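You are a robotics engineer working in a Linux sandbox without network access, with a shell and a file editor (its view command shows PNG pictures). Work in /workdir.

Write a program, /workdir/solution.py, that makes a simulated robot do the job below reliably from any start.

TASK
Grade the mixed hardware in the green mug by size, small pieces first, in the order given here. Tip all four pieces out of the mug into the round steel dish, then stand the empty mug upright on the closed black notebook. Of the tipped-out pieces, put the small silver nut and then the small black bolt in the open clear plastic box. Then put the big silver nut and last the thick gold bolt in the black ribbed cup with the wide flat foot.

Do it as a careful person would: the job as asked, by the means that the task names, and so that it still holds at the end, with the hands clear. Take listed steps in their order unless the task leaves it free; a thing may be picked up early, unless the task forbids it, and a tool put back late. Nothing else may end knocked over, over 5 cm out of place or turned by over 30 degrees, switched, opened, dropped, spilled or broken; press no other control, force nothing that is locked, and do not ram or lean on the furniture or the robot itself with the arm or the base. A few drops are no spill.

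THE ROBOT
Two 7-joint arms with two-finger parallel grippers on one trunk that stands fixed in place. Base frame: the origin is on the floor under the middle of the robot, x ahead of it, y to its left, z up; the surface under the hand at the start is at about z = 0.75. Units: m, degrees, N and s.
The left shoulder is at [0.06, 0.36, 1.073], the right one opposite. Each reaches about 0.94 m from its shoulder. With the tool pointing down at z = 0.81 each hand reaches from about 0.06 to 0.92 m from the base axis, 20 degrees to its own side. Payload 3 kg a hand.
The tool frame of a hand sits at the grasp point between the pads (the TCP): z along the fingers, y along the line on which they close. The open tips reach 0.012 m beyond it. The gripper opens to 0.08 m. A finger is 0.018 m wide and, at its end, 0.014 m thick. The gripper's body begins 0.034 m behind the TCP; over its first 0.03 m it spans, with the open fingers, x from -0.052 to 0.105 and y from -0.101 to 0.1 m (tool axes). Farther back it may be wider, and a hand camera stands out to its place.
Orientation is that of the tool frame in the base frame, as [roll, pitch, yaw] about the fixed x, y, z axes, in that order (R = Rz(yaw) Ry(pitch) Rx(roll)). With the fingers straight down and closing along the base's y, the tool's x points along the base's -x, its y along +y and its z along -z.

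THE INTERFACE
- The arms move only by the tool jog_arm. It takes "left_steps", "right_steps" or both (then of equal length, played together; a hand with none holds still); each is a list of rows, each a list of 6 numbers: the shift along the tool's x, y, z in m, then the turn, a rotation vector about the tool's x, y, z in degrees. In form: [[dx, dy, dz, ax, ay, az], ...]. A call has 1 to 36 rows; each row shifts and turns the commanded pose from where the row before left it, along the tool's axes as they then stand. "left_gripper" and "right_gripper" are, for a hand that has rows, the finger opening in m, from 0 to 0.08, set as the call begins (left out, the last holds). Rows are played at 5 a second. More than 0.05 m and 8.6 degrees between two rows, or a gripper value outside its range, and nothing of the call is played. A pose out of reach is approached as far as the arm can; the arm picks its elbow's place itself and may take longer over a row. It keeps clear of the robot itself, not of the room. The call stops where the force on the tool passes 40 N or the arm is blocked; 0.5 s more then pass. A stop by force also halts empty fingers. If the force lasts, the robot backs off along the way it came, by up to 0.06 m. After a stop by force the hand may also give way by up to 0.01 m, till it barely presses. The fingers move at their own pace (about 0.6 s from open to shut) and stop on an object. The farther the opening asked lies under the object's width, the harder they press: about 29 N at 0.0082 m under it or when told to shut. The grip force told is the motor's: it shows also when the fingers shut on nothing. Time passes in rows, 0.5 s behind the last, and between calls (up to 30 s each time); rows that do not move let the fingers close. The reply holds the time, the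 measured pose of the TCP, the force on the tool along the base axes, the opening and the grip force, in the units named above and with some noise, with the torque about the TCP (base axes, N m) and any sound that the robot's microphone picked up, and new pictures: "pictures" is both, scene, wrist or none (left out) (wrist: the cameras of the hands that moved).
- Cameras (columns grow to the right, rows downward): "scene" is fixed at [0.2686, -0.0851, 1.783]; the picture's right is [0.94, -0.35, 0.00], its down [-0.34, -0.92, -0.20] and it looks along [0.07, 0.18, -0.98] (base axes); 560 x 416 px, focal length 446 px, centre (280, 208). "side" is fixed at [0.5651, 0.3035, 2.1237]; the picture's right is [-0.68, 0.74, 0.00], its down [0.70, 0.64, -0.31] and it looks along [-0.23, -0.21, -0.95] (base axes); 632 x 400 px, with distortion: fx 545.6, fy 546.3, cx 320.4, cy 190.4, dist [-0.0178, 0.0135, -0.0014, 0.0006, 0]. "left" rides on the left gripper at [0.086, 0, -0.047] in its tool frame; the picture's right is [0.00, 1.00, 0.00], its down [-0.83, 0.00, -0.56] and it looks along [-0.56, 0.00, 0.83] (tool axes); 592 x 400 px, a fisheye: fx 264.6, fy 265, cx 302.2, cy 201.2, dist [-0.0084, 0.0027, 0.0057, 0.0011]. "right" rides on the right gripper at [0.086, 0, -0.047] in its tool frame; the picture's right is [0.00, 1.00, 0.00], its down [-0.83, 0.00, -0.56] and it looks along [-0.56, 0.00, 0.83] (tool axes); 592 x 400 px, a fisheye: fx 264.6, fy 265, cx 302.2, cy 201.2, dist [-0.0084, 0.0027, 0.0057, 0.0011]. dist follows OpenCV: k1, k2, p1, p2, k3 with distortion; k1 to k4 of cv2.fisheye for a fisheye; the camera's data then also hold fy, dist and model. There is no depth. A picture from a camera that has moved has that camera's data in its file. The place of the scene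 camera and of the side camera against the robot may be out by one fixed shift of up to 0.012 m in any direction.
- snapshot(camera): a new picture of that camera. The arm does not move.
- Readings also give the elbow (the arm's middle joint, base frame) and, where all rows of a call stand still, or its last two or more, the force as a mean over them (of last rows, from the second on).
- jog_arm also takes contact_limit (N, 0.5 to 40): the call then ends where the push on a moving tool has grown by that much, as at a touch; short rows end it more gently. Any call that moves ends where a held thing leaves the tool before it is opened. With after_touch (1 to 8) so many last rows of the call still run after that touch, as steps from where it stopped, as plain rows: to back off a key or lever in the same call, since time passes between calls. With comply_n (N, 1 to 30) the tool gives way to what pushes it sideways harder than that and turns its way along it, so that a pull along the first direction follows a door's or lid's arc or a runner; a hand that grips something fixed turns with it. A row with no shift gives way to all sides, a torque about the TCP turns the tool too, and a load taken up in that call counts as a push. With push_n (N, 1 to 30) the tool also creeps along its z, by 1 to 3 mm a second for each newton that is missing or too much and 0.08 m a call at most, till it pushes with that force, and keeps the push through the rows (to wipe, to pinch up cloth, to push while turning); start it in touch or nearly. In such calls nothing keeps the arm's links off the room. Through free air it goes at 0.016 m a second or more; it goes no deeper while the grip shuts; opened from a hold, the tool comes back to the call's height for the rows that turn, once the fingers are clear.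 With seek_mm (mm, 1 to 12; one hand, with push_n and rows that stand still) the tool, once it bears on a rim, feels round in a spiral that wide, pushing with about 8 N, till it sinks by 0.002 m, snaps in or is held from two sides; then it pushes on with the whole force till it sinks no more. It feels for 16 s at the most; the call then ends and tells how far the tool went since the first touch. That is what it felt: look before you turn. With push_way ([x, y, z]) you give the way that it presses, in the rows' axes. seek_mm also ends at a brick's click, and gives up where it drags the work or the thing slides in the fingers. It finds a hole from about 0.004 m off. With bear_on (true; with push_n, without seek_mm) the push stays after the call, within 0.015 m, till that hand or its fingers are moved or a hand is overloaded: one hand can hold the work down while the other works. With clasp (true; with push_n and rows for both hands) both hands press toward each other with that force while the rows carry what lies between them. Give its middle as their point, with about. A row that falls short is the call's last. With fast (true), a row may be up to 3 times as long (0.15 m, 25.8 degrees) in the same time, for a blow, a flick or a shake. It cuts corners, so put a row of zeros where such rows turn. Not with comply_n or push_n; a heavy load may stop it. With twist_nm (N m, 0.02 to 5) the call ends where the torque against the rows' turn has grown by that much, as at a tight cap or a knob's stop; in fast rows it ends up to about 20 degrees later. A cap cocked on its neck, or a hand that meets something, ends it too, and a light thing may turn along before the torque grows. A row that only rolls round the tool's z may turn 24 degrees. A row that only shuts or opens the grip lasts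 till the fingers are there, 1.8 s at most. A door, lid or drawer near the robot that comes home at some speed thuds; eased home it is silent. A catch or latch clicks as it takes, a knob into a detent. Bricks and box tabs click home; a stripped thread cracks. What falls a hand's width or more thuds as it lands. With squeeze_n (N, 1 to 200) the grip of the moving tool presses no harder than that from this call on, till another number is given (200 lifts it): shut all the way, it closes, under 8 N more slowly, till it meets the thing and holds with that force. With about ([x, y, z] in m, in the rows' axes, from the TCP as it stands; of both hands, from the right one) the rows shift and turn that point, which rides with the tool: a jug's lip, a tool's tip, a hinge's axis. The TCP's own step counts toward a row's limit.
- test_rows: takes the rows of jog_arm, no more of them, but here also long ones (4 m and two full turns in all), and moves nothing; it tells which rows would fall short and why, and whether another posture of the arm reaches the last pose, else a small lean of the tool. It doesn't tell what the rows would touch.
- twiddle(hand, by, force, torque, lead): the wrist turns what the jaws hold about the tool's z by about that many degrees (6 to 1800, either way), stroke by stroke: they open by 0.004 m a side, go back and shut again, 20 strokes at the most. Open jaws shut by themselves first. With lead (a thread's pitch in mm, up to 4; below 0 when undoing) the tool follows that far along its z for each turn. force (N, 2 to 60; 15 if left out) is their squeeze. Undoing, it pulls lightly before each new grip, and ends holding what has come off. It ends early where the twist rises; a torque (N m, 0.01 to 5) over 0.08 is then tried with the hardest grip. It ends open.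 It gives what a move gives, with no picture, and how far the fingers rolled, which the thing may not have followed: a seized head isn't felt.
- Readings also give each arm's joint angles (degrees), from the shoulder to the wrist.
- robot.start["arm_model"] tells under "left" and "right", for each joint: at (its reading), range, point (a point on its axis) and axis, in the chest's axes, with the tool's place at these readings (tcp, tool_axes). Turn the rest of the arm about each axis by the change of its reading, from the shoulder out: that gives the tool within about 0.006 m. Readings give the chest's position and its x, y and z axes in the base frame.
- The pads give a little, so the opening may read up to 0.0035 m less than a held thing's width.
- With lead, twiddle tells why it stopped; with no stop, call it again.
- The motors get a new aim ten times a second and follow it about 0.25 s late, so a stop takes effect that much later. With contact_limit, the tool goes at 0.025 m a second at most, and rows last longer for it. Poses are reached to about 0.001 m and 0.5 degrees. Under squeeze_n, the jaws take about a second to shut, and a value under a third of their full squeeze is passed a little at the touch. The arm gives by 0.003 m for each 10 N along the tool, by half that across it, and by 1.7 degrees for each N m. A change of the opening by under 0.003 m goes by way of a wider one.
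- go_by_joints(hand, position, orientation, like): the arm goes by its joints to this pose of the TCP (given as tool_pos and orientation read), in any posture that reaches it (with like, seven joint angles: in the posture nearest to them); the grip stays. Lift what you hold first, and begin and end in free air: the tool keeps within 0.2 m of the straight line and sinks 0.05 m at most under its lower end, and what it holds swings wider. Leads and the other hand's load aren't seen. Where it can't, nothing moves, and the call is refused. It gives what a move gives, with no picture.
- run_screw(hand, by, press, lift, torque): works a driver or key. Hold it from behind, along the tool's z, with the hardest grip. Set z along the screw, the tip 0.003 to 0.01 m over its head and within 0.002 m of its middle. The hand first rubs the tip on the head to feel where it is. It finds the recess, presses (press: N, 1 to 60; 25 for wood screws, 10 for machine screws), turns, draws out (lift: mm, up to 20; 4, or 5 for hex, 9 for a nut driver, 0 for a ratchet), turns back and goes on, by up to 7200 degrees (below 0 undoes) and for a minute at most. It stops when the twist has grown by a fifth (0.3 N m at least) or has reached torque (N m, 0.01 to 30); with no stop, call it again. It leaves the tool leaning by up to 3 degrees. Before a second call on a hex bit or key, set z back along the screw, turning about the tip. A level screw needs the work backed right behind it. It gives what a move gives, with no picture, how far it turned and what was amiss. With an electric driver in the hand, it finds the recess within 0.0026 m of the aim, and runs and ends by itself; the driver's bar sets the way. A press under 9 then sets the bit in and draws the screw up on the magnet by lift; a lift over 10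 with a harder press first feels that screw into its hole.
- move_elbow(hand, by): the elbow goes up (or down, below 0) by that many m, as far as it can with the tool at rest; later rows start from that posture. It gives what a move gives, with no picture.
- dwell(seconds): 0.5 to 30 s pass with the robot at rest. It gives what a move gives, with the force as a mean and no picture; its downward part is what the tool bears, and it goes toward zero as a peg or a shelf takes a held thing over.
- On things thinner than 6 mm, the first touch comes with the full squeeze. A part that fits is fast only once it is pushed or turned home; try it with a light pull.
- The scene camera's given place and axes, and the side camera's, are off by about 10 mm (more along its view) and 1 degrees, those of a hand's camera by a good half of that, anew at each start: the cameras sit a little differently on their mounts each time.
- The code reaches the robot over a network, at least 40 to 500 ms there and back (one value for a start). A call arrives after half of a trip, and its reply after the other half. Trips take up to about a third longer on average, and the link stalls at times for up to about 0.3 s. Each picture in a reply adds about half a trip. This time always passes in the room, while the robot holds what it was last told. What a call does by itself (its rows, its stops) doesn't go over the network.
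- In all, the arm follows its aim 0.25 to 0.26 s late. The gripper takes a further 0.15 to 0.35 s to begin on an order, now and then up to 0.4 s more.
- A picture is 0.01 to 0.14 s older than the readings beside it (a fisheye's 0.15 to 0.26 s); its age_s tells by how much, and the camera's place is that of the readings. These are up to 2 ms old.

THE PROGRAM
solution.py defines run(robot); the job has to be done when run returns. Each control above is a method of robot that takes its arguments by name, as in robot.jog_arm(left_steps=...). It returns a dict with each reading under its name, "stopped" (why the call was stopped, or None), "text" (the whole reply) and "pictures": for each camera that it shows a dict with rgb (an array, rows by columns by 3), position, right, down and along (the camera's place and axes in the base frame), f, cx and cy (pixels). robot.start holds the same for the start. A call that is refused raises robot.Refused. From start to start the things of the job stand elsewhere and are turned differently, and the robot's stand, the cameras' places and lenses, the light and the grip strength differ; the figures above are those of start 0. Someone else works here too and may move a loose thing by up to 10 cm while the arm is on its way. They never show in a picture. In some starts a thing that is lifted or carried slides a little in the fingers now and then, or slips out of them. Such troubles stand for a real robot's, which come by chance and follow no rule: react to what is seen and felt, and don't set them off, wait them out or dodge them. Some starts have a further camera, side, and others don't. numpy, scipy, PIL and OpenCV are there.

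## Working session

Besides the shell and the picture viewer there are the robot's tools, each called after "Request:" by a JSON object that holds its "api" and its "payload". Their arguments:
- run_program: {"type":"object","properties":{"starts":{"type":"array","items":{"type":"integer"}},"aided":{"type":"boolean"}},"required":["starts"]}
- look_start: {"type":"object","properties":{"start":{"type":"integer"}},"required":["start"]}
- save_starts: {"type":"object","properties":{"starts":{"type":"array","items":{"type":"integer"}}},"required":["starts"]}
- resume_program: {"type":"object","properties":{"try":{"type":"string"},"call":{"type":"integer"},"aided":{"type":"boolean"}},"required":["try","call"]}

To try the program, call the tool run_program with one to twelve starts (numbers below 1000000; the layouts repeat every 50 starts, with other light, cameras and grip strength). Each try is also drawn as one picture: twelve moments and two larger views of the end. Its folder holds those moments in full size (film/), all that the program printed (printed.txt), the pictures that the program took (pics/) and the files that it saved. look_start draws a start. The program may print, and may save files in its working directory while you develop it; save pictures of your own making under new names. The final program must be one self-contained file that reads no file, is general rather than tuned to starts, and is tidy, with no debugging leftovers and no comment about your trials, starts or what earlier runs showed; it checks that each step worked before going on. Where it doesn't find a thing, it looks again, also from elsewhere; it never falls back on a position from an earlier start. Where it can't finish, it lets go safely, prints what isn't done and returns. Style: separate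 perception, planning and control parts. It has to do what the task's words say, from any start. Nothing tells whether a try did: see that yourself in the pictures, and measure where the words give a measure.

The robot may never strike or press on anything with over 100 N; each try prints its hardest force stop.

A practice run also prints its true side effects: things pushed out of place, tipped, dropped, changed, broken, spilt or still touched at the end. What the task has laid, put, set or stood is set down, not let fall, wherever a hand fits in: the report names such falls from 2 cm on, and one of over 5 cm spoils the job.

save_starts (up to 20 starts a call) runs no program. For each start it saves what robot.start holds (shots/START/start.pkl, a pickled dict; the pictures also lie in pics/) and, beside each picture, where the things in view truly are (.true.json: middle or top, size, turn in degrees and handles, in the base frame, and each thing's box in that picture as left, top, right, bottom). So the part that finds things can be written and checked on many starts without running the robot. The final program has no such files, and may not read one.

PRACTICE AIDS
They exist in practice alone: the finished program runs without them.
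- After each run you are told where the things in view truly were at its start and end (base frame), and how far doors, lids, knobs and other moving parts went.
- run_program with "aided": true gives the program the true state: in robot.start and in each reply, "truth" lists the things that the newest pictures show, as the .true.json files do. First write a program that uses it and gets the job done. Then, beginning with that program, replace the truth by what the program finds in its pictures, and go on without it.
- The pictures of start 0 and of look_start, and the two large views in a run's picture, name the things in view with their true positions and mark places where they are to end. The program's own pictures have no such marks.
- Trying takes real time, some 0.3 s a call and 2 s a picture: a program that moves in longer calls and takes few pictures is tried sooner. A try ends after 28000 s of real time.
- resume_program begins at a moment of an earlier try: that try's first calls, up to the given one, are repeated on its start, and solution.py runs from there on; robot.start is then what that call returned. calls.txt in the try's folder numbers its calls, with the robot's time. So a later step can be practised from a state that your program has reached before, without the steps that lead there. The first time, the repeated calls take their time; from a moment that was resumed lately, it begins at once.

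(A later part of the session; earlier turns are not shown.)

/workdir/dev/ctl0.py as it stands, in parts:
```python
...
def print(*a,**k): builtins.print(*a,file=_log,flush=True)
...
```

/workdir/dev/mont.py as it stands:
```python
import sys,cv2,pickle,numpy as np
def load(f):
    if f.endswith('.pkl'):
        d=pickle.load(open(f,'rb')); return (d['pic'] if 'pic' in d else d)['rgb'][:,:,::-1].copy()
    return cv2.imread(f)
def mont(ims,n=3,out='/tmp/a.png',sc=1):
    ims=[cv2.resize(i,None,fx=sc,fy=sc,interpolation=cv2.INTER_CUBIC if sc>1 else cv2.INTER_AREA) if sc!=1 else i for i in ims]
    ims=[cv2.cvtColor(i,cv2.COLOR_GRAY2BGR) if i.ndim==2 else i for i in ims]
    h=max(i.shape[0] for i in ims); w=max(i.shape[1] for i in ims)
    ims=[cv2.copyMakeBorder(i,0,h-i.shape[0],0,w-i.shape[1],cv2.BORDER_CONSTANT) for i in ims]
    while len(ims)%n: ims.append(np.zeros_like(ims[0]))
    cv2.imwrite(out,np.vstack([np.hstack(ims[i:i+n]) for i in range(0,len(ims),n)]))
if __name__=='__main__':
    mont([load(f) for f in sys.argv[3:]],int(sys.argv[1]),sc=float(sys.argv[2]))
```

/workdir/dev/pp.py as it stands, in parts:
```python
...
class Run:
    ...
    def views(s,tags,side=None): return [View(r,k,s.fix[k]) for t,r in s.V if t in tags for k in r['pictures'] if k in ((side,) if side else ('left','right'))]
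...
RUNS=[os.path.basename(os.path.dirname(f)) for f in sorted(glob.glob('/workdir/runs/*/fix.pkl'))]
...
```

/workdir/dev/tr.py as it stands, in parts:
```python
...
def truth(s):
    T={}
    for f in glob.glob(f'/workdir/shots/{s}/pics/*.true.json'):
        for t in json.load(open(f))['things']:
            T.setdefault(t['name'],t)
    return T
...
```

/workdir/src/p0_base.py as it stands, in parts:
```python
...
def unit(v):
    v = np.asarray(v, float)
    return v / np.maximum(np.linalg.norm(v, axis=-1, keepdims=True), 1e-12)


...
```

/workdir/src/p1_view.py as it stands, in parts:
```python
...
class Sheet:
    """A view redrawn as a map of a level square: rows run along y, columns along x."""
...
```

```bash
cd /workdir; cat src/p4_pieces.py; cat dev/ctl0.py dev/e8.py; cat dev/pp.py
```

```text
# ======================================================================================
# Perception: the nuts and bolts
# ======================================================================================

class Hardware:
    """The shape of a hexagon nut or bolt. Its z is its axis; a bolt's head is at the low end."""

    def __init__(self, name, flats, height, bore=0.0, shank=0.0, length=0.0, tint=None, enough=0.0):
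        self.name, self.flats, self.height, self.shank, self.tint = name, flats, height, shank, tint
        self.length, self.enough = height + length, enough
        low, end = -self.length / 2, self.length / 2
        high = low + height
        sides = heading(np.arange(6) * 60.0)
        corners = heading(np.arange(6) * 60.0 + 30) * flats / np.sqrt(3) * 0.98
        spacing = flats / 6.5
        edges = []

        def line(a, b, first, second, radius=0.0):
            count = max(2, int(round(np.linalg.norm(b - a) / spacing)))
            for part in (np.arange(count) + 0.5) / count:
                edges.append(np.r_[a + part * (b - a), (b - a) / count, first, second, radius])

        def ring(radius, z, face):
            for angle in np.arange(12) * 30.0:
                along = heading(angle + 90) * np.pi * radius / 6
                edges.append(np.r_[at(radius * heading(angle), z), along, face, face, 0.0])

        for i in range(6):
            line(at(corners[i - 1], low), at(corners[i], low), sides[i], -UP)
            line(at(corners[i - 1], high), at(corners[i], high), sides[i], UP)
            line(at(corners[i], low), at(corners[i], high), sides[i], sides[(i + 1) % 6])
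        self.parts = [np.vstack([corners + low * UP, corners + high * UP])]
        if shank:
            for radius in (-shank / 2, shank / 2):
                line(high * UP, end * UP, UP, -UP, radius)
            ring(shank / 2 * 0.9, end, UP)
            rod = heading(np.arange(8) * 45.0) * shank / 2
            self.parts.append(np.vstack([rod + high * UP, rod + end * UP]))
        else:
            ring(bore / 2, low, -UP)
            ring(bore / 2, high, UP)
        self.edges = np.array(edges, np.float32)
        self.hull = np.vstack(self.parts)
        self.core = np.outer(np.linspace(low + 0.002, end - 0.002, 8), UP).astype(np.float32)
        self.skin = np.vstack([self._skin(part) for part in self.parts])

    @staticmethod
    def _skin(part):
        """Points about a millimetre apart on the side of a prism."""
        low, high = np.split(part, 2)
        share = np.linspace(0, 1, 6, endpoint=False)[:, None, None]
        loop = (low + share * (np.roll(low, 1, 0) - low)).reshape(-1, 3)
        rise = high[0, 2] - low[0, 2]
        return np.vstack([loop + z * UP for z in np.linspace(0, rise, int(rise / 0.0015) + 2)])

    def attitudes(self):
        """A coarse set of the ways in which it may lie or lean, as rotation matrices."""
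        if self.shank:
            table = [(95, 360, 36, (30,)), (65, 360, 18, (30,)), (120, 360, 18, (30,)),
                     (35, 360, 10, (30,)), (150, 360, 10, (30,)), (0, 60, 3, (0,))]
        else:
            table = [(0, 60, 5, (0,)), (90, 180, 15, (0,)), (25, 360, 10, (0, 30)), (55, 360, 12, (0, 30))]
        return np.array([turn(UP, yaw) @ turn(Y, tilt) @ turn(UP, roll) for tilt, span, count, rolls in table
                         for yaw in np.arange(count) * span / count for roll in rolls], np.float32)


SMALL_NUT = Hardware("small silver nut", 0.010, 0.005, bore=0.0051, enough=0.22)
BIG_NUT = Hardware("big silver nut", 0.017, 0.008, bore=0.0086, enough=0.18)
BLACK_BOLT = Hardware("small black bolt", 0.008, 0.0035, shank=0.005, length=0.025, tint="black", enough=0.55)
GOLD_BOLT = Hardware("thick gold bolt", 0.013, 0.0053, shank=0.008, length=0.030, tint="gold", enough=0.5)


@dataclass
class Piece:
    kind: Hardware
    middle: np.ndarray
    axes: np.ndarray
    score: float

    def placed(self, points):
        return self.middle + points @ self.axes.T

    def cloud(self):
        return self.placed(self.kind.skin)


class CloseUp(Sheet):
    """A fine map of a spot with loose hardware, with the cues that the pieces are fitted to."""

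    def __init__(self, view, middle, half):
        super().__init__(view, middle, half, 0.0004)
        self.fields = {"coarse": self.edges(0.3, 1.9), "fine": self.edges(0.2, 1.0)}
        smooth = blur(self.log, 1.0)
        yellow = smooth @ np.float32([-0.55, 1.0, -0.45])
        yellow -= np.median(yellow[self.clear > 0]) if self.clear.any() else 0.0
        bright = smooth.mean(2)
        dark = cv2.morphologyEx(bright, cv2.MORPH_CLOSE, np.ones((33, 33), np.uint8)) - bright
        gold = np.clip(yellow / 0.12 - 0.4, 0, 1) * (smooth[..., 0] > smooth[..., 1] - 0.05)
        self.tints = {"gold": gold * self.clear, "black": np.clip(dark / 0.6 - 0.8, 0, 1) * (1 - gold) * self.clear}
        self.taken = np.zeros(bright.shape, np.float32)

    def explain(self, piece):
        """Takes a fitted piece out of the cues, so that no other is fitted to it."""
        cover = np.zeros(self.clear.shape, np.uint8)
        for part in piece.kind.parts:
            fill_hull(cover, self.pixel(piece.placed(part)), 1)
        self.taken = np.maximum(self.taken, cover)
        for field in self.fields.values():
            field[cv2.dilate(cover, disc(1)) > 0] = 0

    def ignore(self, loop):
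        """Takes the edge along a known closed line out of the cues."""
        line = cv2.polylines(np.zeros_like(self.clear), [np.round(self.pixel(loop)).astype(np.int32)], True, 1, 7)
        for field in self.fields.values():
            field[line > 0] *= 0.3

    def agreement(self, kind, middles, axes, scale):
        """For each pose: edge support, length of visible edge, and share of the wanted tint."""
        edges = kind.edges
        offset = (middles - self.eye).astype(np.float32)
        towards = unit(np.einsum("hi,hij->hj", -offset, axes)).astype(np.float32)
        seen = (towards @ edges[:, 6:9].T > 0) | (towards @ edges[:, 9:12].T > 0)
        rays = offset[:, :, None] + (axes.reshape(-1, 3) @ edges[:, :3].T).reshape(len(axes), 3, -1)
        along = (axes.reshape(-1, 3) @ edges[:, 3:6].T).reshape(rays.shape)
        if kind.shank:
            rays += unit(np.cross(axes[:, :, 2], offset)).astype(np.float32)[:, :, None] * edges[:, 12]
        sx, sy = rays[:, 0] / rays[:, 2], rays[:, 1] / rays[:, 2]
        depth = np.float32((self.corner[2] - self.eye[2]) / self.pitch)
        foot = ((self.eye - self.corner)[:2] / self.pitch).astype(np.float32)
        field = cv2.remap(self.fields[scale], foot[0] + depth * sx, foot[1] + depth * sy, cv2.INTER_LINEAR)
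        tx, ty = along[:, 0] - sx * along[:, 2], along[:, 1] - sy * along[:, 2]
        size = np.sqrt(tx * tx + ty * ty) + np.float32(1e-7)
        support = (seen * ((tx * tx - ty * ty) * field[..., 0] + 2 * tx * ty * field[..., 1]) / size).sum(1)
        core = self.pixel(middles[:, None] + np.swapaxes(axes @ kind.core.T, 1, 2))
        tint = lookup(self.tints[kind.tint], core).mean(1) if kind.tint else -0.1 * lookup(self.taken, core).mean(1)
        return support, (seen * size).sum(1), tint


def pose_scores(maps, kind, spots, axes, scale):
    """Scores poses given as spots (x, y, height of the lowest point over the floor) and axes."""
    lowest = (axes[:, 2] @ kind.hull.T).min(1)
    middles = spots + np.outer(maps[0].corner[2] - lowest, UP)
    scores = np.empty(len(spots))
    for i in range(0, len(spots), 2000):
        part = slice(i, i + 2000)
        support, length, tint = np.mean([m.agreement(kind, middles[part], axes[part], scale) for m in maps], 0)
        usual = 0.4 * np.linalg.norm(kind.edges[:, 3:6], axis=1).sum()
        scores[part] = support / np.sqrt(length * usual) + 0.6 * tint
    return scores - 12 * np.abs(spots[:, 2]), middles


def likely_spots(maps, kind, radius):
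    """The places on the floor where the pictures show something that might be this piece."""
    floor = maps[0].points[::4, ::4]
    inside = np.linalg.norm(floor - maps[0].points.mean((0, 1)), axis=-1) < radius
    if kind.tint:
        cues, heights, count = [m.tints[kind.tint] for m in maps], (0.004, 0.011, 0.018), 150
    else:
        cues = [blur(np.linalg.norm(m.fields["fine"], axis=2) ** 2, 0.35 * kind.flats / m.pitch) for m in maps]
        heights, count = (0.7 * kind.height,), 900
    interest = np.max([np.mean([lookup(cue, m.pixel(floor + z * UP)) for cue, m in zip(cues, maps)], 0)
                       for z in heights], 0)
    return floor[inside][np.argsort(-interest[inside])[:count]] * [1, 1, 0]


def fit_piece(maps, kind, radius):
    """The pose of this piece that agrees best with all the maps."""
    places, attitudes = likely_spots(maps, kind, radius), kind.attitudes()
    spots, axes = np.repeat(places, len(attitudes), 0), np.tile(attitudes, (len(places), 1, 1))
    for some, keep in ((maps[::2], 4000), (maps, 400)):
        best = np.argsort(-pose_scores(some, kind, spots, axes, "coarse")[0])[:keep]
        spots, axes = spots[best], axes[best]
    rank = [np.sum(np.linalg.norm(spots[:i] - spot, axis=1) < 0.005) for i, spot in enumerate(spots)]
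    seeds = np.flatnonzero(np.array(rank) < 10)[:48]
    spots, axes = spots[seeds], axes[seeds]
    random = np.random.default_rng(0)
    for step, size in enumerate(np.geomspace(1.0, 0.12, 20)):
        shape = (len(spots), 30, 3)
        change = random.normal(size=(2,) + shape) * (random.random((2,) + shape) < 0.6) * size
        change[:, :, 0] = 0
        tried = spots[:, None] + 0.0012 * change[0]
        tried[..., 2] = np.maximum(tried[..., 2], -0.0015)
        twist = change[1] * [0.003 / kind.length if kind.shank else 0.18, 0.003 / kind.length if kind.shank else 0.18, 0.2]
        turned = axes[:, None] @ Rotation.from_rotvec(twist.reshape(-1, 3)).as_matrix().reshape(shape + (3,))
        tried, turned = tried.reshape(-1, 3), turned.reshape(-1, 3, 3).astype(np.float32)
        scores, middles = pose_scores(maps, kind, tried, turned, "coarse" if step < 5 else "fine")
        best = scores.reshape(shape[:2]).argmax(1) + shape[1] * np.arange(shape[0])
        best = best[np.argsort(-scores[best])[:48 if step < 11 else 12]]
        spots, axes = tried[best], turned[best]
    return Piece(kind, middles[best[0]], axes[0].astype(float), float(scores[best[0]]))


def find_pieces(views, kinds, middle, radius, vessel=None):
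    """Those of these kinds that lie within radius on the level floor round middle."""
    maps = [CloseUp(view, middle, radius + 0.03) for view in views]
    if vessel:
        for m in maps:
            m.ignore(vessel.foot + vessel.shape.base.points(90) @ turn(UP, vessel.yaw).T)
    found = {}
    for kind in (GOLD_BOLT, BLACK_BOLT, BIG_NUT, SMALL_NUT):
        if kind in kinds:
            piece = fit_piece(maps, kind, radius)
            if piece.score > kind.enough:
                found[kind] = piece
                for m in maps:
                    m.explain(piece)
    return found


import numpy as np, cv2, pickle, builtins, time
from scipy.spatial.transform import Rotation as Rot
np.set_printoptions(precision=4,suppress=True,linewidth=160)
_log=open('log.txt','w')
def print(*a,**k): builtins.print(*a,file=_log,flush=True)
UP=np.array([0,0,1.])
def unit(v): v=np.asarray(v,float); return v/np.linalg.norm(v)
def rotv(axis,deg): return Rot.from_rotvec(unit(axis)*np.radians(deg)).as_matrix()
def vec(a): return np.array([np.cos(np.radians(a)),np.sin(np.radians(a)),0])
def down(yaw=0,pitch=0): return rotv([0,0,1],yaw)@rotv([0,1,0],pitch)@np.diag([-1.,1,-1])
CAM=np.array([0.086,0,-0.047])
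def cam_pose(cam,R): return np.asarray(cam)-R@CAM,R
PIECES=['six-millimetre nut','short five-millimetre bolt','ten-millimetre nut','short eight-millimetre bolt']
STILL=[[0.]*6]
class Arm:
    def __init__(s,rig,side): s.rig=rig; s.side=side
    def read(s,r):
        k=s.side+'_'
        s.p=np.array(r[k+'tool_pos']); s.R=Rot.from_euler('xyz',r[k+'orientation'],degrees=True).as_matrix()
        s.q=np.array(r[k+'joint angles']); s.w=r[k+'width']; s.f=np.array(r[k+'contact_force']); s.t=np.array(r[k+'ft_torque']); s.ff=r[k+'finger_force']
    def rows(s,poses,step=0.045,turn=8.,least=1):
        p,R=s.p,s.R; out=[]
        for p1,R1 in poses:
            p1=np.asarray(p1,float)
            rv=Rot.from_matrix(R.T@R1).as_rotvec(degrees=True)
            n=max(least,int(np.ceil(max(np.linalg.norm(p1-p)/step,np.linalg.norm(rv)/turn))))
            d=(p1-p)/n; dR=Rot.from_rotvec(rv/n,degrees=True).as_matrix()
            for i in range(n):
                out.append([float(x) for x in np.r_[R.T@d,rv/n]]); R=R@dR
            p=p1
        return out
    def jog(s,rows,grip=None,pictures=None,**kw):
        for i in range(0,len(rows),36):
            a={s.side+'_steps':rows[i:i+36]}
            if grip is not None: a[s.side+'_gripper']=grip
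            if pictures and i+36>=len(rows): a['pictures']=pictures
            r=s.rig.take(s.rig.robot.jog_arm(**a,**kw))
            if r['stopped']: print('STOP',r['stopped']); break
        return r
    def go(s,poses,step=0.045,turn=8.,rest=1,**kw):
        if isinstance(poses,tuple): poses=[poses]
        r=s.jog(s.rows(poses,step,turn)+STILL*rest,**kw); p,R=poses[-1]
        print(s.side,'t=%.1f'%r['time_s'],'err',(s.p-p)*1000,'%.2f'%np.degrees(Rot.from_matrix(R.T@s.R).magnitude()),'q',s.q,'f',s.f,'w',s.w)
        return r
    def look(s,poses,tag,**kw):
        r=s.go(poses,rest=3,pictures='wrist',**kw); s.rig.keep(tag,r); return r
class Rig:
    def __init__(s,robot):
        s.robot=robot; s.L=Arm(s,'left'); s.R=Arm(s,'right'); s.T={}; s.take(robot.start); s.saved=[]; s.keep('start',robot.start)
    def take(s,r):
        s.L.read(r); s.R.read(r); s.last=r
        for t in r.get('truth') or []: s.T[t['name']]=t
        return r
    def c(s,n): return np.array(s.T[n]['centre'])
    def keep(s,tag,r): s.saved.append((tag,{k:v for k,v in r.items() if k!='text'}))
    def dump(s): pickle.dump(s.saved,open('views.pkl','wb'))
    def both(s,pl,pr,rest=3,**kw):
        n=max(len(s.L.rows([pl])),len(s.R.rows([pr])))
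        return s.take(s.robot.jog_arm(left_steps=s.L.rows([pl],least=n)+STILL*rest,right_steps=s.R.rows([pr],least=n)+STILL*rest,**kw))
KEYS={0.4896: 0, 0.6104: 1, 0.5726: 2, 0.3335: 0, 0.6509: 1, 0.4079: 0, 0.3332: 0, 0.5491: 1, 0.5483: 2, 0.3331: 0, 0.5603: 1, 0.4092: 2, 0.6218: 0, 0.4059: 1, 0.4065: 2, 0.6825: 0, 0.5937: 1, 0.5667: 2, 0.4066: 0, 0.6405: 1, 0.5826: 2, 0.5055: 0, 0.6182: 1, 0.4837: 2, 0.4057: 1, 0.6302: 2, 0.6556: 0, 0.6073: 1, 0.5553: 2, 0.407: 0, 0.3342: 1, 0.522: 2, 0.3334: 0, 0.4075: 1, 0.5547: 2, 0.6442: 0, 0.6497: 1, 0.5043: 2, 0.5799: 0}
def mug_pose(rim,psi,th=0):
    M=rotv([0,0,1],psi)@rotv([0,1,0],th)
    return np.asarray(rim)+M@[0,-0.0368,-0.010],M@down(0,-40)
def lip_pose(lip,psi,th):
    return mug_pose(lip-rotv([0,0,1],psi)@rotv([0,1,0],th)@[0.039,0,0],psi,th)
def run(robot):
    g=Rig(robot)
    try: job(g)
    finally: g.dump()
def job(g):
    L,R=g.L,g.R; robot=g.robot
    key=np.round(L.p[0],4); VARIANT=KEYS.get(key,0)
    for cam,yaw,pitch in (([0.36,0.22,1.17],0,18),([0.42,0.36,1.02],-55,10),([0.36,0.30,1.00],0,-5),([0.44,0.28,1.00],55,30),([0.45,0.28,1.02],0,45)):
        g.keep('survey',g.both(cam_pose(cam,down(yaw,pitch)),cam_pose(np.array(cam)*[1,-1,1]+[0,-0.05,0],down(-yaw,pitch)),pictures='wrist'))
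    def mug():
        m=g.T['mug']; h=unit(np.r_[np.subtract(m['handles'][0],m['centre'])[:2],0])
        return np.r_[(g.c('mug')-0.019*h)[:2],m['foot_top_z'][1]],np.degrees(np.arctan2(h[1],h[0]))
    m,h=mug()
    g.both(([0.35,0.55,1.1],down()),(m+[0.03,-0.03,0.15],down(70,0)),rest=0)
    for attempt in range(4):
        m,h=mug(); psi=(h-145+60)%360-60
        R.look(cam_pose(m-0.05*vec(psi)+[0,0,0.15],down(psi,5)),'mug',grip=0.08)
        m,h=mug(); psi=(h-145+60)%360-60; print('#mug',m,h,g.T['mug']['tilt'])
        p,G=mug_pose(m,psi)
        R.go((p+0.04*UP,G),grip=0.036); R.go((p,G),step=0.01)
        R.jog(STILL*4,grip=0.0); print('#grasp',R.w,R.ff)
        R.go((p+0.04*UP,G),step=0.015)
        if R.w>0.003:
            dish=g.c('steel parts dish'); psi=np.degrees(np.arctan2(dish[1]+0.36,dish[0]-0.06))+90
            lip=lambda s,z: np.r_[dish[:2],z]-0.035*vec(psi)+s*vec(psi-90)
            R.look([lip_pose(lip(-0.09,0.905),psi,10),lip_pose(lip(-0.09,0.90),psi,45)],'carry',step=0.035,turn=7)
        if R.w>0.003: break
        print('#LOST mug',R.p); R.go((R.p+0.08*UP,R.R)); g.keep('lost',g.take(robot.snapshot(camera='right')))
        print('#  now',g.T['mug'])
    dish=g.c('steel parts dish')
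    var=VARIANT; print('#variant',var)
    def sprinkle(i):
        ph=2*np.pi*i/(12,6,12)[var]
        P=np.r_[dish[:2],0.802+0.004*i/72]+(-0.015-0.026*np.cos(ph))*vec(psi)+0.026*np.sin(ph)*vec(psi-90); th=92+0.27*i
        if var==0: P=P+0.006*(-1)**i*vec(psi)
        if var==2: th+=(0,4,0,-4)[i%4]
        return lip_pose(P,psi,th)
    R.go([lip_pose(lip(0,0.84),psi,70),sprinkle(0)],step=0.02,turn=6,rest=0)
    R.go([sprinkle(i) for i in range(1,73)],step=0.049,rest=0)
    R.look(lip_pose(lip(0,0.81),psi,122),'poured',turn=3)
    print('#poured w',R.w,R.ff,g.T['mug']['tilt'])
    R.go([lip_pose(lip(0,0.84),psi,85),lip_pose(lip(0,0.89),psi,45)],step=0.03,turn=7,rest=0)
    nb=g.c('notebook'); psi=np.degrees(np.arctan2(nb[1]+0.36,nb[0]-0.06))+60
    R.look(mug_pose(np.r_[nb[:2],0.93],psi,45),'book',step=0.035)
    nb=g.c('notebook'); print('#book w',R.w,g.T['mug']['tilt'])
    R.go([mug_pose(np.r_[nb[:2],0.90],psi),mug_pose(np.r_[nb[:2],0.866],psi)],step=0.02)
    R.go((R.p-0.02*UP,R.R),step=0.003,contact_limit=4,rest=0); print('#down',R.p,R.f,R.w)
    R.jog(STILL*4,grip=0.03); R.go((R.p+0.06*UP,R.R),step=0.02,rest=0)
    R.look(cam_pose(np.r_[nb[:2],1.03]-0.05*vec(psi),down(psi,5)),'stood',grip=0.08)
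    print('#stood',g.T['mug'])
    dish=np.r_[g.c('steel parts dish')[:2],0.7635]
    g.keep('dishtop',g.both(cam_pose(dish+[0,0,0.15],down(0,34)),([0.4,-0.5,1.1],down(20)),pictures='wrist'))
    dish=np.r_[g.c('steel parts dish')[:2],0.7635]
    for yaw,pitch,off,hh in ((60,10,.05,.112),(0,10,.05,.112),(-30,20,.02,.122),(-60,10,.05,.112),(-120,10,.05,.112),(-150,20,.02,.122),(-180,10,.05,.112)):
        L.look(cam_pose(dish-off*vec(yaw)+hh*UP,down(yaw,pitch)),'dish')
    print('#',[np.round((g.c(n)-dish)*1000) if n in g.T else None for n in PIECES])
    L.go((dish+0.1*UP,down(-90)),grip=0.008,rest=0)
    L.look((np.r_[g.c('spares box')[:2],0.88],down(0)),'box')
    cap=g.c('ribbed end cap'); yaw=np.degrees(np.arctan2(cap[1]-0.36,cap[0]-0.06))
    L.look((np.r_[cap[:2],0.84],down(yaw,-15 if np.hypot(cap[1]-0.36,cap[0]-0.06)>0.72 else 0)),'cap')
import sys,pickle,glob,os,time
sys.path.insert(0,'/workdir/dev')
from mont import mont
for f in sorted(glob.glob('/workdir/src/p[0-5]_*.py')): exec(compile(open(f).read(),f,'exec'))
np.set_printoptions(precision=2,suppress=True,linewidth=160)
NAMES=['six-millimetre nut','short five-millimetre bolt','ten-millimetre nut','short eight-millimetre bolt']
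class Run:
    def __init__(s,name):
        s.name=name; s.V=pickle.load(open(f'/workdir/runs/{name}/views.pkl','rb')); s.fix=pickle.load(open(f'/workdir/runs/{name}/fix.pkl','rb'))
    def views(s,tags,side=None): return [View(r,k,s.fix[k]) for t,r in s.V if t in tags for k in r['pictures'] if k in ((side,) if side else ('left','right'))]
    def truth(s,upto=None):
        T={}
        for t,r in s.V:
            for x in r.get('truth') or []: T[x['name']]=x
            if t==upto: break
        return T
RUNS=[os.path.basename(os.path.dirname(f)) for f in sorted(glob.glob('/workdir/runs/*/fix.pkl'))]
def u8(a,lo,hi): return np.clip((a-lo)/(hi-lo)*255,0,255).astype(np.uint8)
KINDS=[SMALL_NUT,BLACK_BOLT,BIG_NUT,GOLD_BOLT]
def overlay(v,mid,F,half=0.07,pitch=0.0004):
    s=Sheet(v,mid,half,pitch); im=(s.rgb*1.4).clip(0,255).astype(np.uint8)[:,:,::-1].copy()
    for k,col in zip(KINDS,((0,0,255),(255,0,255),(0,255,0),(255,255,0))):
        if k in F:
            for part in k.parts:
                q=(s.pixel(F[k].placed(part))*16).astype(np.int32); a,b=np.split(q,2)
                cv2.polylines(im,[a,b]+[np.array(x) for x in zip(a,b)][::(1 if len(a)==6 else 2)],True,col,1,cv2.LINE_AA,4)
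    return im
```

```bash
cd /workdir; cat dev/t9.py dev/mont.py; ls runs; ls runs/010_start6 runs/010_start6/pics | head -80; cat runs/010_start6/log.txt | cut -c1-200 | head -60; python3 -c "
import pickle
V=pickle.load(open('runs/010_start6/views.pkl','rb'))
r=V[-1][1]
print({k:(v if k not in ('pictures','truth') else '..') for k,v in r.items()})
print(r['truth'][:3])
print(V[0][1].keys())
"
```

```text
from pp import *
reach=Reach([0.06,0.36,1.073]); ims=[]
for run in RUNS:
    r=Run(run); T=r.truth('dishtop'); d=at(T['steel parts dish']['centre'],0.7505)
    V=r.views(['dishtop','dish'],'left'); V=[V[i] for i in (0,1,2,4,5,7)]
    dish=Thing(DISH,d,0,1); box=Thing(BOX,at(T['spares box']['centre'],.7505),T['spares box']['yaw'],1); cup=Thing(CUP,at(T['ribbed end cap']['centre'],.7505),0,1); mug=Thing(MUG,at(T['notebook']['centre'],.7635),0,1)
    F=find_pieces(V,KINDS,dish.floor,0.062,dish); th=[dish,box,cup,mug]; out=[]; t=time.time()
    im=overlay(V[0],dish.floor,F); s=Sheet(V[0],dish.floor,0.07,0.0004)
    for k,col in zip(KINDS,((0,0,255),(255,0,255),(0,255,0),(255,255,0))):
        if k not in F: out.append('unseen'); continue
        nb=[p for p in F.values() if p.kind is not k]; g=plan_grasp(reach,F[k],dish.floor[2],nb,th)
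        cov=''.join(p.kind.name.split()[1][0] for p in nb if covers(p,F[k]))
        if g is None: out.append('%.2f none %s'%(F[k].score,cov)); continue
        for sg in (-1,1):
            q=g.pose[0]+np.array([(x,sg*(g.opening/2+y),TIP) for x,y in ((-.009,0),(.009,0),(.009,.014),(-.009,.014))])@g.pose[1].T
            cv2.polylines(im,[s.pixel(q).astype(np.int32)],True,col,1)
        ves=box if k in KINDS[:2] else cup; p=plan_release(reach,g,g.width+0.005,ves,[],th)
        out.append('%.2f c%.1f w%.0f %s'%(F[k].score,g.cost,g.width*1e3,cov)+(' tip%.0f lean%.0f'%((p[0][2]-TIP-ves.floor[2])*1e3,np.degrees(np.arccos(-p[1][2,2]))) if p else ' NOPLACE'))
    m=[mug_in_hand(v,MUG_HOLD) for v in r.views(['carry','poured','book'])]
    print(run[9:],'%.0fs'%(time.time()-t),' | '.join(out),[(round(np.degrees(np.arccos((v.tool[1]@h[1])[2,2]))),round(sh,2)) for v,(h,sh) in zip(r.views(['carry','poured','book']),m)],flush=True); ims.append(im)
mont(ims,4,sc=1.2)
import sys,cv2,pickle,numpy as np
def load(f):
    if f.endswith('.pkl'):
        d=pickle.load(open(f,'rb')); return (d['pic'] if 'pic' in d else d)['rgb'][:,:,::-1].copy()
    return cv2.imread(f)
def mont(ims,n=3,out='/tmp/a.png',sc=1):
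    ims=[cv2.resize(i,None,fx=sc,fy=sc,interpolation=cv2.INTER_CUBIC if sc>1 else cv2.INTER_AREA) if sc!=1 else i for i in ims]
    ims=[cv2.cvtColor(i,cv2.COLOR_GRAY2BGR) if i.ndim==2 else i for i in ims]
    h=max(i.shape[0] for i in ims); w=max(i.shape[1] for i in ims)
    ims=[cv2.copyMakeBorder(i,0,h-i.shape[0],0,w-i.shape[1],cv2.BORDER_CONSTANT) for i in ims]
    while len(ims)%n: ims.append(np.zeros_like(ims[0]))
    cv2.imwrite(out,np.vstack([np.hstack(ims[i:i+n]) for i in range(0,len(ims),n)]))
if __name__=='__main__':
    mont([load(f) for f in sys.argv[3:]],int(sys.argv[1]),sc=float(sys.argv[2]))
003_start0
004_start0
005_start0
005_start1
005_start16
005_start5
006_start0
006_start1
006_start2
006_start3
007_start0
007_start1
007_start3
007_start4
008_start0
008_start1
008_start3
008_start4
009_start2
009_start37
010_start10
010_start11
010_start6
010_start7
010_start8
010_start9
runs/010_start6:
calls.txt
film
film.png
fix.pkl
log.txt
pics
printed.txt
solution.py
views.pkl

runs/010_start6/pics:
000_left.json
000_left.png
000_right.json
000_right.png
000_scene.json
000_scene.png
000_side.json
000_side.png
001_left.json
001_left.png
001_right.json
001_right.png
002_left.json
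002_left.png
002_right.json
002_right.png
004_left.json
004_left.png
004_right.json
004_right.png
005_left.json
005_left.png
005_right.json
005_right.png
007_left.json
007_left.png
007_right.json
007_right.png
010_right.json
010_right.png
017_right.json
017_right.png
024_right.json
024_right.png
027_right.json
027_right.png
034_right.json
034_right.png
035_left.json
035_left.png
035_right.json
035_right.png
037_left.json
037_left.png
038_left.json
038_left.png
040_left.json
040_left.png
041_left.json
041_left.png
042_left.json
042_left.png
044_left.json
044_left.png
045_left.json
045_left.png
048_left.json
048_left.png
049_left.json
049_left.png
right t=21.2 err [-0.6885  0.6341  0.0165] 0.50 q [ 28.7 -29.6   3.7 169.5  -4.7  40.3 -89.3] f [-0.1  0.1  1.3] w 0.0802
#mug [ 0.35  -0.229  0.845] -90.0 0
right t=23.5 err [-0.1448  0.6924  0.5   ] 0.47 q [  43.5    0.7  -31.9  152.5   46.    55.6 -150.4] f [-0.1  0.3  0.2] w 0.0354
right t=25.4 err [-0.0448 -0.3076 -0.4   ] 0.35 q [  42.7    9.5  -30.1  150.7   54.    54.8 -158.1] f [-0.3  0.5 -0.2] w 0.0354
#grasp 0.0062 35.5
right t=29.4 err [ 0.4552 -0.6076  0.5   ] 0.40 q [  42.4    0.7  -31.1  152.4   45.9   55.6 -150.5] f [-0.2 -0.7 -2.8] w 0.0061
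right t=33.4 err [ 0.6626  0.5193 -0.4061] 0.45 q [ 67.3   7.6 -20.1 134.6  -4.1  37.6 -92.9] f [-0.4  0.5 -3.4] w 0.0061
#variant 0
right t=36.3 err [-0.6369 -0.7308 -0.0252] 0.17 q [ 94.1  42.  -35.7 110.1 -36.9  51.  -52.2] f [ 0.1  0.5 -3.9] w 0.0061
right t=52.6 err [-0.6634  1.0686  0.0435] 0.33 q [101.6  51.9 -38.8 103.5 -42.6  64.7 -45.4] f [ 0.7  0.  -3.2] w 0.0061
right t=54.8 err [ 0.1859 -0.7959 -0.4731] 0.21 q [104.3  57.9 -39.8  99.7 -44.6  72.3 -43. ] f [ 0.6  0.1 -2.6] w 0.0061
#poured w 0.0061 35.9 122
right t=58.2 err [ 0.9415  0.5955 -0.1061] 0.33 q [ 65.   21.9 -17.4 115.7   2.   42.8 -96.3] f [ 0.2  0.3 -3.2] w 0.0061
right t=61.2 err [ 0.4725 -0.882  -0.1289] 0.38 q [ 56.7  16.3 -36.6 124.5   7.3  45.2 -66.8] f [-0.7  0.3 -3.2] w 0.0061
#book w 0.0061 45
right t=63.9 err [-0.571  -0.0899  0.3   ] 0.43 q [  30.4   21.3  -16.5  128.6   77.2   43.  -132. ] f [ 0.3  0.3 -2.7] w 0.0061
STOP stopped in row 5 (right hand): the force on the tool changed by as much as was asked; the commanded pose now lies on the row's line, as far along as the tool got
right t=65.7 err [ 1.3  0.2 12.9] 0.47 q [  31.6   22.7  -17.9  128.    78.7   43.9 -133. ] f [-0.2 -0.7 -3.3] w 0.0061
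#down [ 0.5792 -0.1668  0.8492] [-0.2 -0.7 -3.3] 0.0061
right t=69.5 err [-0.1  0.3 -0.1] 0.10 q [  32.6   14.3  -19.3  130.2   70.4   44.2 -124.4] f [0.2 0.7 0.6] w 0.0304
right t=72.0 err [-1.1132 -0.7941 -0.6835] 0.28 q [ 50.3   6.6 -24.4 125.5  -1.8  51.  -55.1] f [ 1.   0.3 -0.3] w 0.0798
#stood {'name': 'mug', 'centre': [0.532, -0.172, 0.81], 'size': [0.116, 0.078, 0.095], 'yaw': -137.0, 'tilt': 0, 'foot_top_z': [0.763, 0.858], 'handles': [[0.493, -0.209, 0.818]]}
left t=79.2 err [-0.066   1.0226  1.0197] 0.56 q [ 46.9  12.  -10.1 149.9  36.4  21.1  62.2] f [ 0.8 -0.3  0.9] w 0.0803
left t=82.3 err [ 0.068  -0.7     0.1197] 0.26 q [ 46.   16.1  -9.4 141.3  16.1  32.   22.6] f [-0.3  0.4 -0.1] w 0.0803
left t=84.6 err [ 0.1552 -0.0307 -0.0207] 0.28 q [ 43.8  22.9  -6.3 128.2   6.3  49.    2.6] f [0.  0.9 0.5] w 0.0803
left t=86.9 err [-0.766  -0.4226 -0.0803] 0.23 q [ 44.3  16.5  -3.4 140.3  -3.9  32.8 -15.7] f [0.1 0.4 0. ] w 0.0803
left t=90.0 err [ 0.766  -0.0226  0.2197] 0.28 q [ 41.9  13.    0.4 147.7 -25.5  23.3 -53.8] f [-0.4  0.4 -0.3] w 0.0803
left t=92.3 err [-0.2552  0.2693  0.2793] 0.36 q [ 52.3  11.6  -7.4 150.8 -56.   21.8 -51.9] f [-0.1  0.9  0.6] w 0.0803
left t=94.6 err [ 0.132   0.3    -0.6803] 0.58 q [ 37.4  10.7  -2.5 155.7 -47.7   7.1 -97.9] f [ 0.2 -0.4  0.6] w 0.0803
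# [array([-19.,  -2.,   6.]), array([ 1., 24., 15.]), array([-11.,  37.,   5.]), array([-23.,  23.,   6.])]
left t=98.0 err [ 0.3 -0.5 -0.2] 0.33 q [ 33.8   3.4   4.8 151.6  -0.4  25.4 -50.9] f [-0.6 -0.1  0.2] w 0.0075
left t=102.7 err [0.7 0.3 0. ] 0.20 q [-49.2 -57.3  75.  173.8  71.4  59.  -42.5] f [-0.4  0.3 -0.2] w 0.0075
left t=106.8 err [-0.7 -0.1 -0.4] 0.23 q [-108.5  -70.   115.9   88.6   76.9   53.9  -36.2] f [ 0.1 -0.4  0.8] w 0.0075
{'stopped': None, 'time_s': 106.8, 'left_tool_pos': [0.7323, 0.0629, 0.8396], 'left_orientation': [179.9, 14.8, 156.2], 'left_contact_force': [0.1, -0.4, 0.8], 'left_mean force': [0.66, -0.64, -0.15], 'left_ft_torque': [-0.01, -0.02, -0.01], 'left_width': 0.0075, 'left_finger_force': 0.1, 'left_joint angles': [-108.5, -70.0, 115.9, 88.6, 76.9, 53.9, -36.2], 'left_elbow': [0.2293, 0.0866, 1.1444], 'right_tool_pos': [0.3996, -0.5002, 1.1015], 'right_orientation': [-179.9, 0.1, -159.8], 'right_contact_force': [0.2, -0.1, 0.4], 'right_mean force': [0.14, -0.11, -0.23], 'right_ft_torque': [0.01, 0.0, -0.01], 'right_width': 0.0798, 'right_finger_force': 0.0, 'right_joint angles': [17.3, -41.2, -33.9, 145.6, -22.9, 71.7, -22.2], 'right_elbow': [-0.074, -0.4514, 1.3559], "left joints allow a turn about the tool's z of": [190.0, -150.0], 'chest position': [-0.0001, 0.0, 1.0731], 'chest axes': [[1.0, 0.0, 0.0], [0.0, 1.0, 0.0], [0.0, 0.0, 1.0]], 'truth': '..', 'pictures': '..'}
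[{'name': 'mug', 'centre': [0.532, -0.172, 0.81], 'size': [0.116, 0.078, 0.095], 'yaw': -137.0, 'tilt': 0, 'foot_top_z': [0.763, 0.858], 'handles': [[0.493, -0.209, 0.818]]}, {'name': 'steel parts dish', 'centre': [0.391, 0.094, 0.771], 'size': [0.15, 0.146, 0.042], 'yaw': -50.0, 'tilt': 0, 'foot_top_z': [0.75, 0.792]}, {'name': 'notebook', 'centre': [0.542, -0.162, 0.756], 'size': [0.155, 0.21, 0.013], 'yaw': 81.0, 'tilt': 0, 'foot_top_z': [0.75, 0.763]}]
dict_keys(['stopped', 'time_s', 'left_tool_pos', 'left_orientation', 'left_contact_force', 'left_ft_torque', 'left_width', 'left_finger_force', 'left_joint angles', 'left_elbow', 'right_tool_pos', 'right_orientation', 'right_contact_force', 'right_ft_torque', 'right_width', 'right_finger_force', 'right_joint angles', 'right_elbow', 'chest position', 'chest axes', 'truth', 'pictures', 'arm_model'])
```

View /workdir/start0/pics/000_side.png

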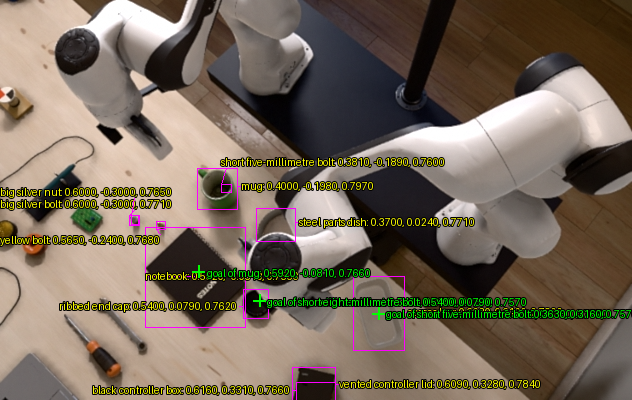

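```bash
cd /workdir; df -h . | tail -1; du -sh runs; head -12 runs/010_start6/calls.txt | cut -c1-160; cat runs/010_start6/printed.txt | head -5; cat dev/tr.py; python3 - <<'E'
import sys; sys.path.insert(0,'dev')
from tr import *
import numpy as np, collections
D=collections.defaultdict(list)
for s in range(40):
    T=truth(s)
    for n,t in T.items():
        if 'foot_top_z' in t: D[n].append((t['foot_top_z'][1],*t['centre'][:2]))
for n,v in D.items():
    v=np.array(v); print(n,len(v),'top %.3f'%v[:,0].max(),'x %.2f..%.2f y %.2f..%.2f'%(v[:,1].min(),v[:,1].max(),v[:,2].min(),v[:,2].max()))
E
```

```text
/dev/vda        252G  2.1G   80G   3% /
503M	runs
1 2.3 s jog_arm
2 5.3 s jog_arm
3 8.6 s jog_arm
4 12.0 s jog_arm
5 15.2 s jog_arm
6 18.4 s jog_arm
7 21.2 s jog_arm
8 23.5 s jog_arm
9 25.4 s jog_arm
10 27.6 s jog_arm
11 29.4 s jog_arm
12 33.4 s jog_arm
import json,glob,pickle,sys
import numpy as np
def truth(s):
    T={}
    for f in glob.glob(f'/workdir/shots/{s}/pics/*.true.json'):
        for t in json.load(open(f))['things']:
            T.setdefault(t['name'],t)
    return T
def start(s): return pickle.load(open(f'/workdir/shots/{s}/start.pkl','rb'))
if __name__=='__main__':
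  for s in range(int(sys.argv[1]),int(sys.argv[2])):
    T=truth(s); d=start(s)
    print('---',s,list(d['pictures']),d['left_tool_pos'],d['right_tool_pos'],d['chest position'])
    for n in ['mug','steel parts dish','notebook','spares box','ribbed end cap']:
        t=T.get(n)
        if t: print('  ',n,t['centre'],t['size'],t['yaw'],t.get('handles',''),t['foot_top_z'])
        else: print('  ',n,'MISSING')
    print('  ',[n for n in T if n not in ['mug','steel parts dish','notebook','spares box','ribbed end cap']])
mug 40 top 0.845 x 0.35..0.55 y -0.30..-0.20
steel parts dish 40 top 0.792 x 0.28..0.58 y -0.14..0.14
notebook 40 top 0.763 x 0.54..0.80 y -0.21..-0.02
spares box 40 top 0.811 x 0.28..0.55 y 0.14..0.46
short five-millimetre bolt 34 top 0.765 x 0.33..0.48 y -0.29..-0.19
ten-millimetre nut 40 top 0.765 x 0.35..0.55 y -0.26..-0.16
ribbed end cap 40 top 0.774 x 0.49..0.83 y -0.04..0.22
short eight-millimetre bolt 39 top 0.770 x 0.37..0.57 y -0.28..-0.18
vented controller lid 29 top 0.786 x 0.56..0.71 y 0.23..0.33
yellow bolt 40 top 0.785 x 0.52..0.71 y -0.34..-0.24
yellow nut 34 top 0.767 x 0.52..0.71 y -0.34..-0.24
big silver bolt 40 top 0.791 x 0.55..0.75 y -0.40..-0.30
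big silver nut 40 top 0.769 x 0.55..0.75 y -0.40..-0.30
black controller box 20 top 0.782 x 0.57..0.72 y 0.23..0.33
soldering iron 28 top 0.800 x 0.64..0.79 y -0.61..-0.52
green circuit board 32 top 0.771 x 0.63..0.78 y -0.50..-0.40
soldering iron rest 9 top 0.805 x 0.65..0.70 y -0.61..-0.52
solder reel 2 top 0.774 x 0.77..0.77 y -0.49..-0.49
six-millimetre nut 10 top 0.762 x 0.35..0.40 y -0.30..-0.20
small black pot 6 top 0.785 x 0.84..0.89 y 0.02..0.12
long six-millimetre bolt 2 top 0.760 x 0.87..0.92 y 0.14..0.19
six-millimetre washer 1 top 0.752 x 0.93..0.93 y 0.07..0.07
medium spanner 1 top 0.759 x 0.75..0.75 y -0.18..-0.18
```

```bash
cd /workdir/dev; OMP_NUM_THREADS=1 python3 - <<'E'
from pp import *
ims=[]
for run in RUNS[:6]:
    r=Run(run)
    for tag,z in (('mug',.7565),('stood',.7695)):
        v=r.views([tag])[0]; T=r.truth(tag); m=T['mug']; h=unit(np.r_[np.subtract(m['handles'][0],m['centre'])[:2],0])
        c=at(np.array(m['centre'])-0.019*h,z)
        s=Sheet(v,c,0.08,0.0007); ims.append((s.rgb*1.5).clip(0,255).astype(np.uint8)[:,:,::-1])
mont(ims,6,sc=1)
E
```

```text
(no output)
```

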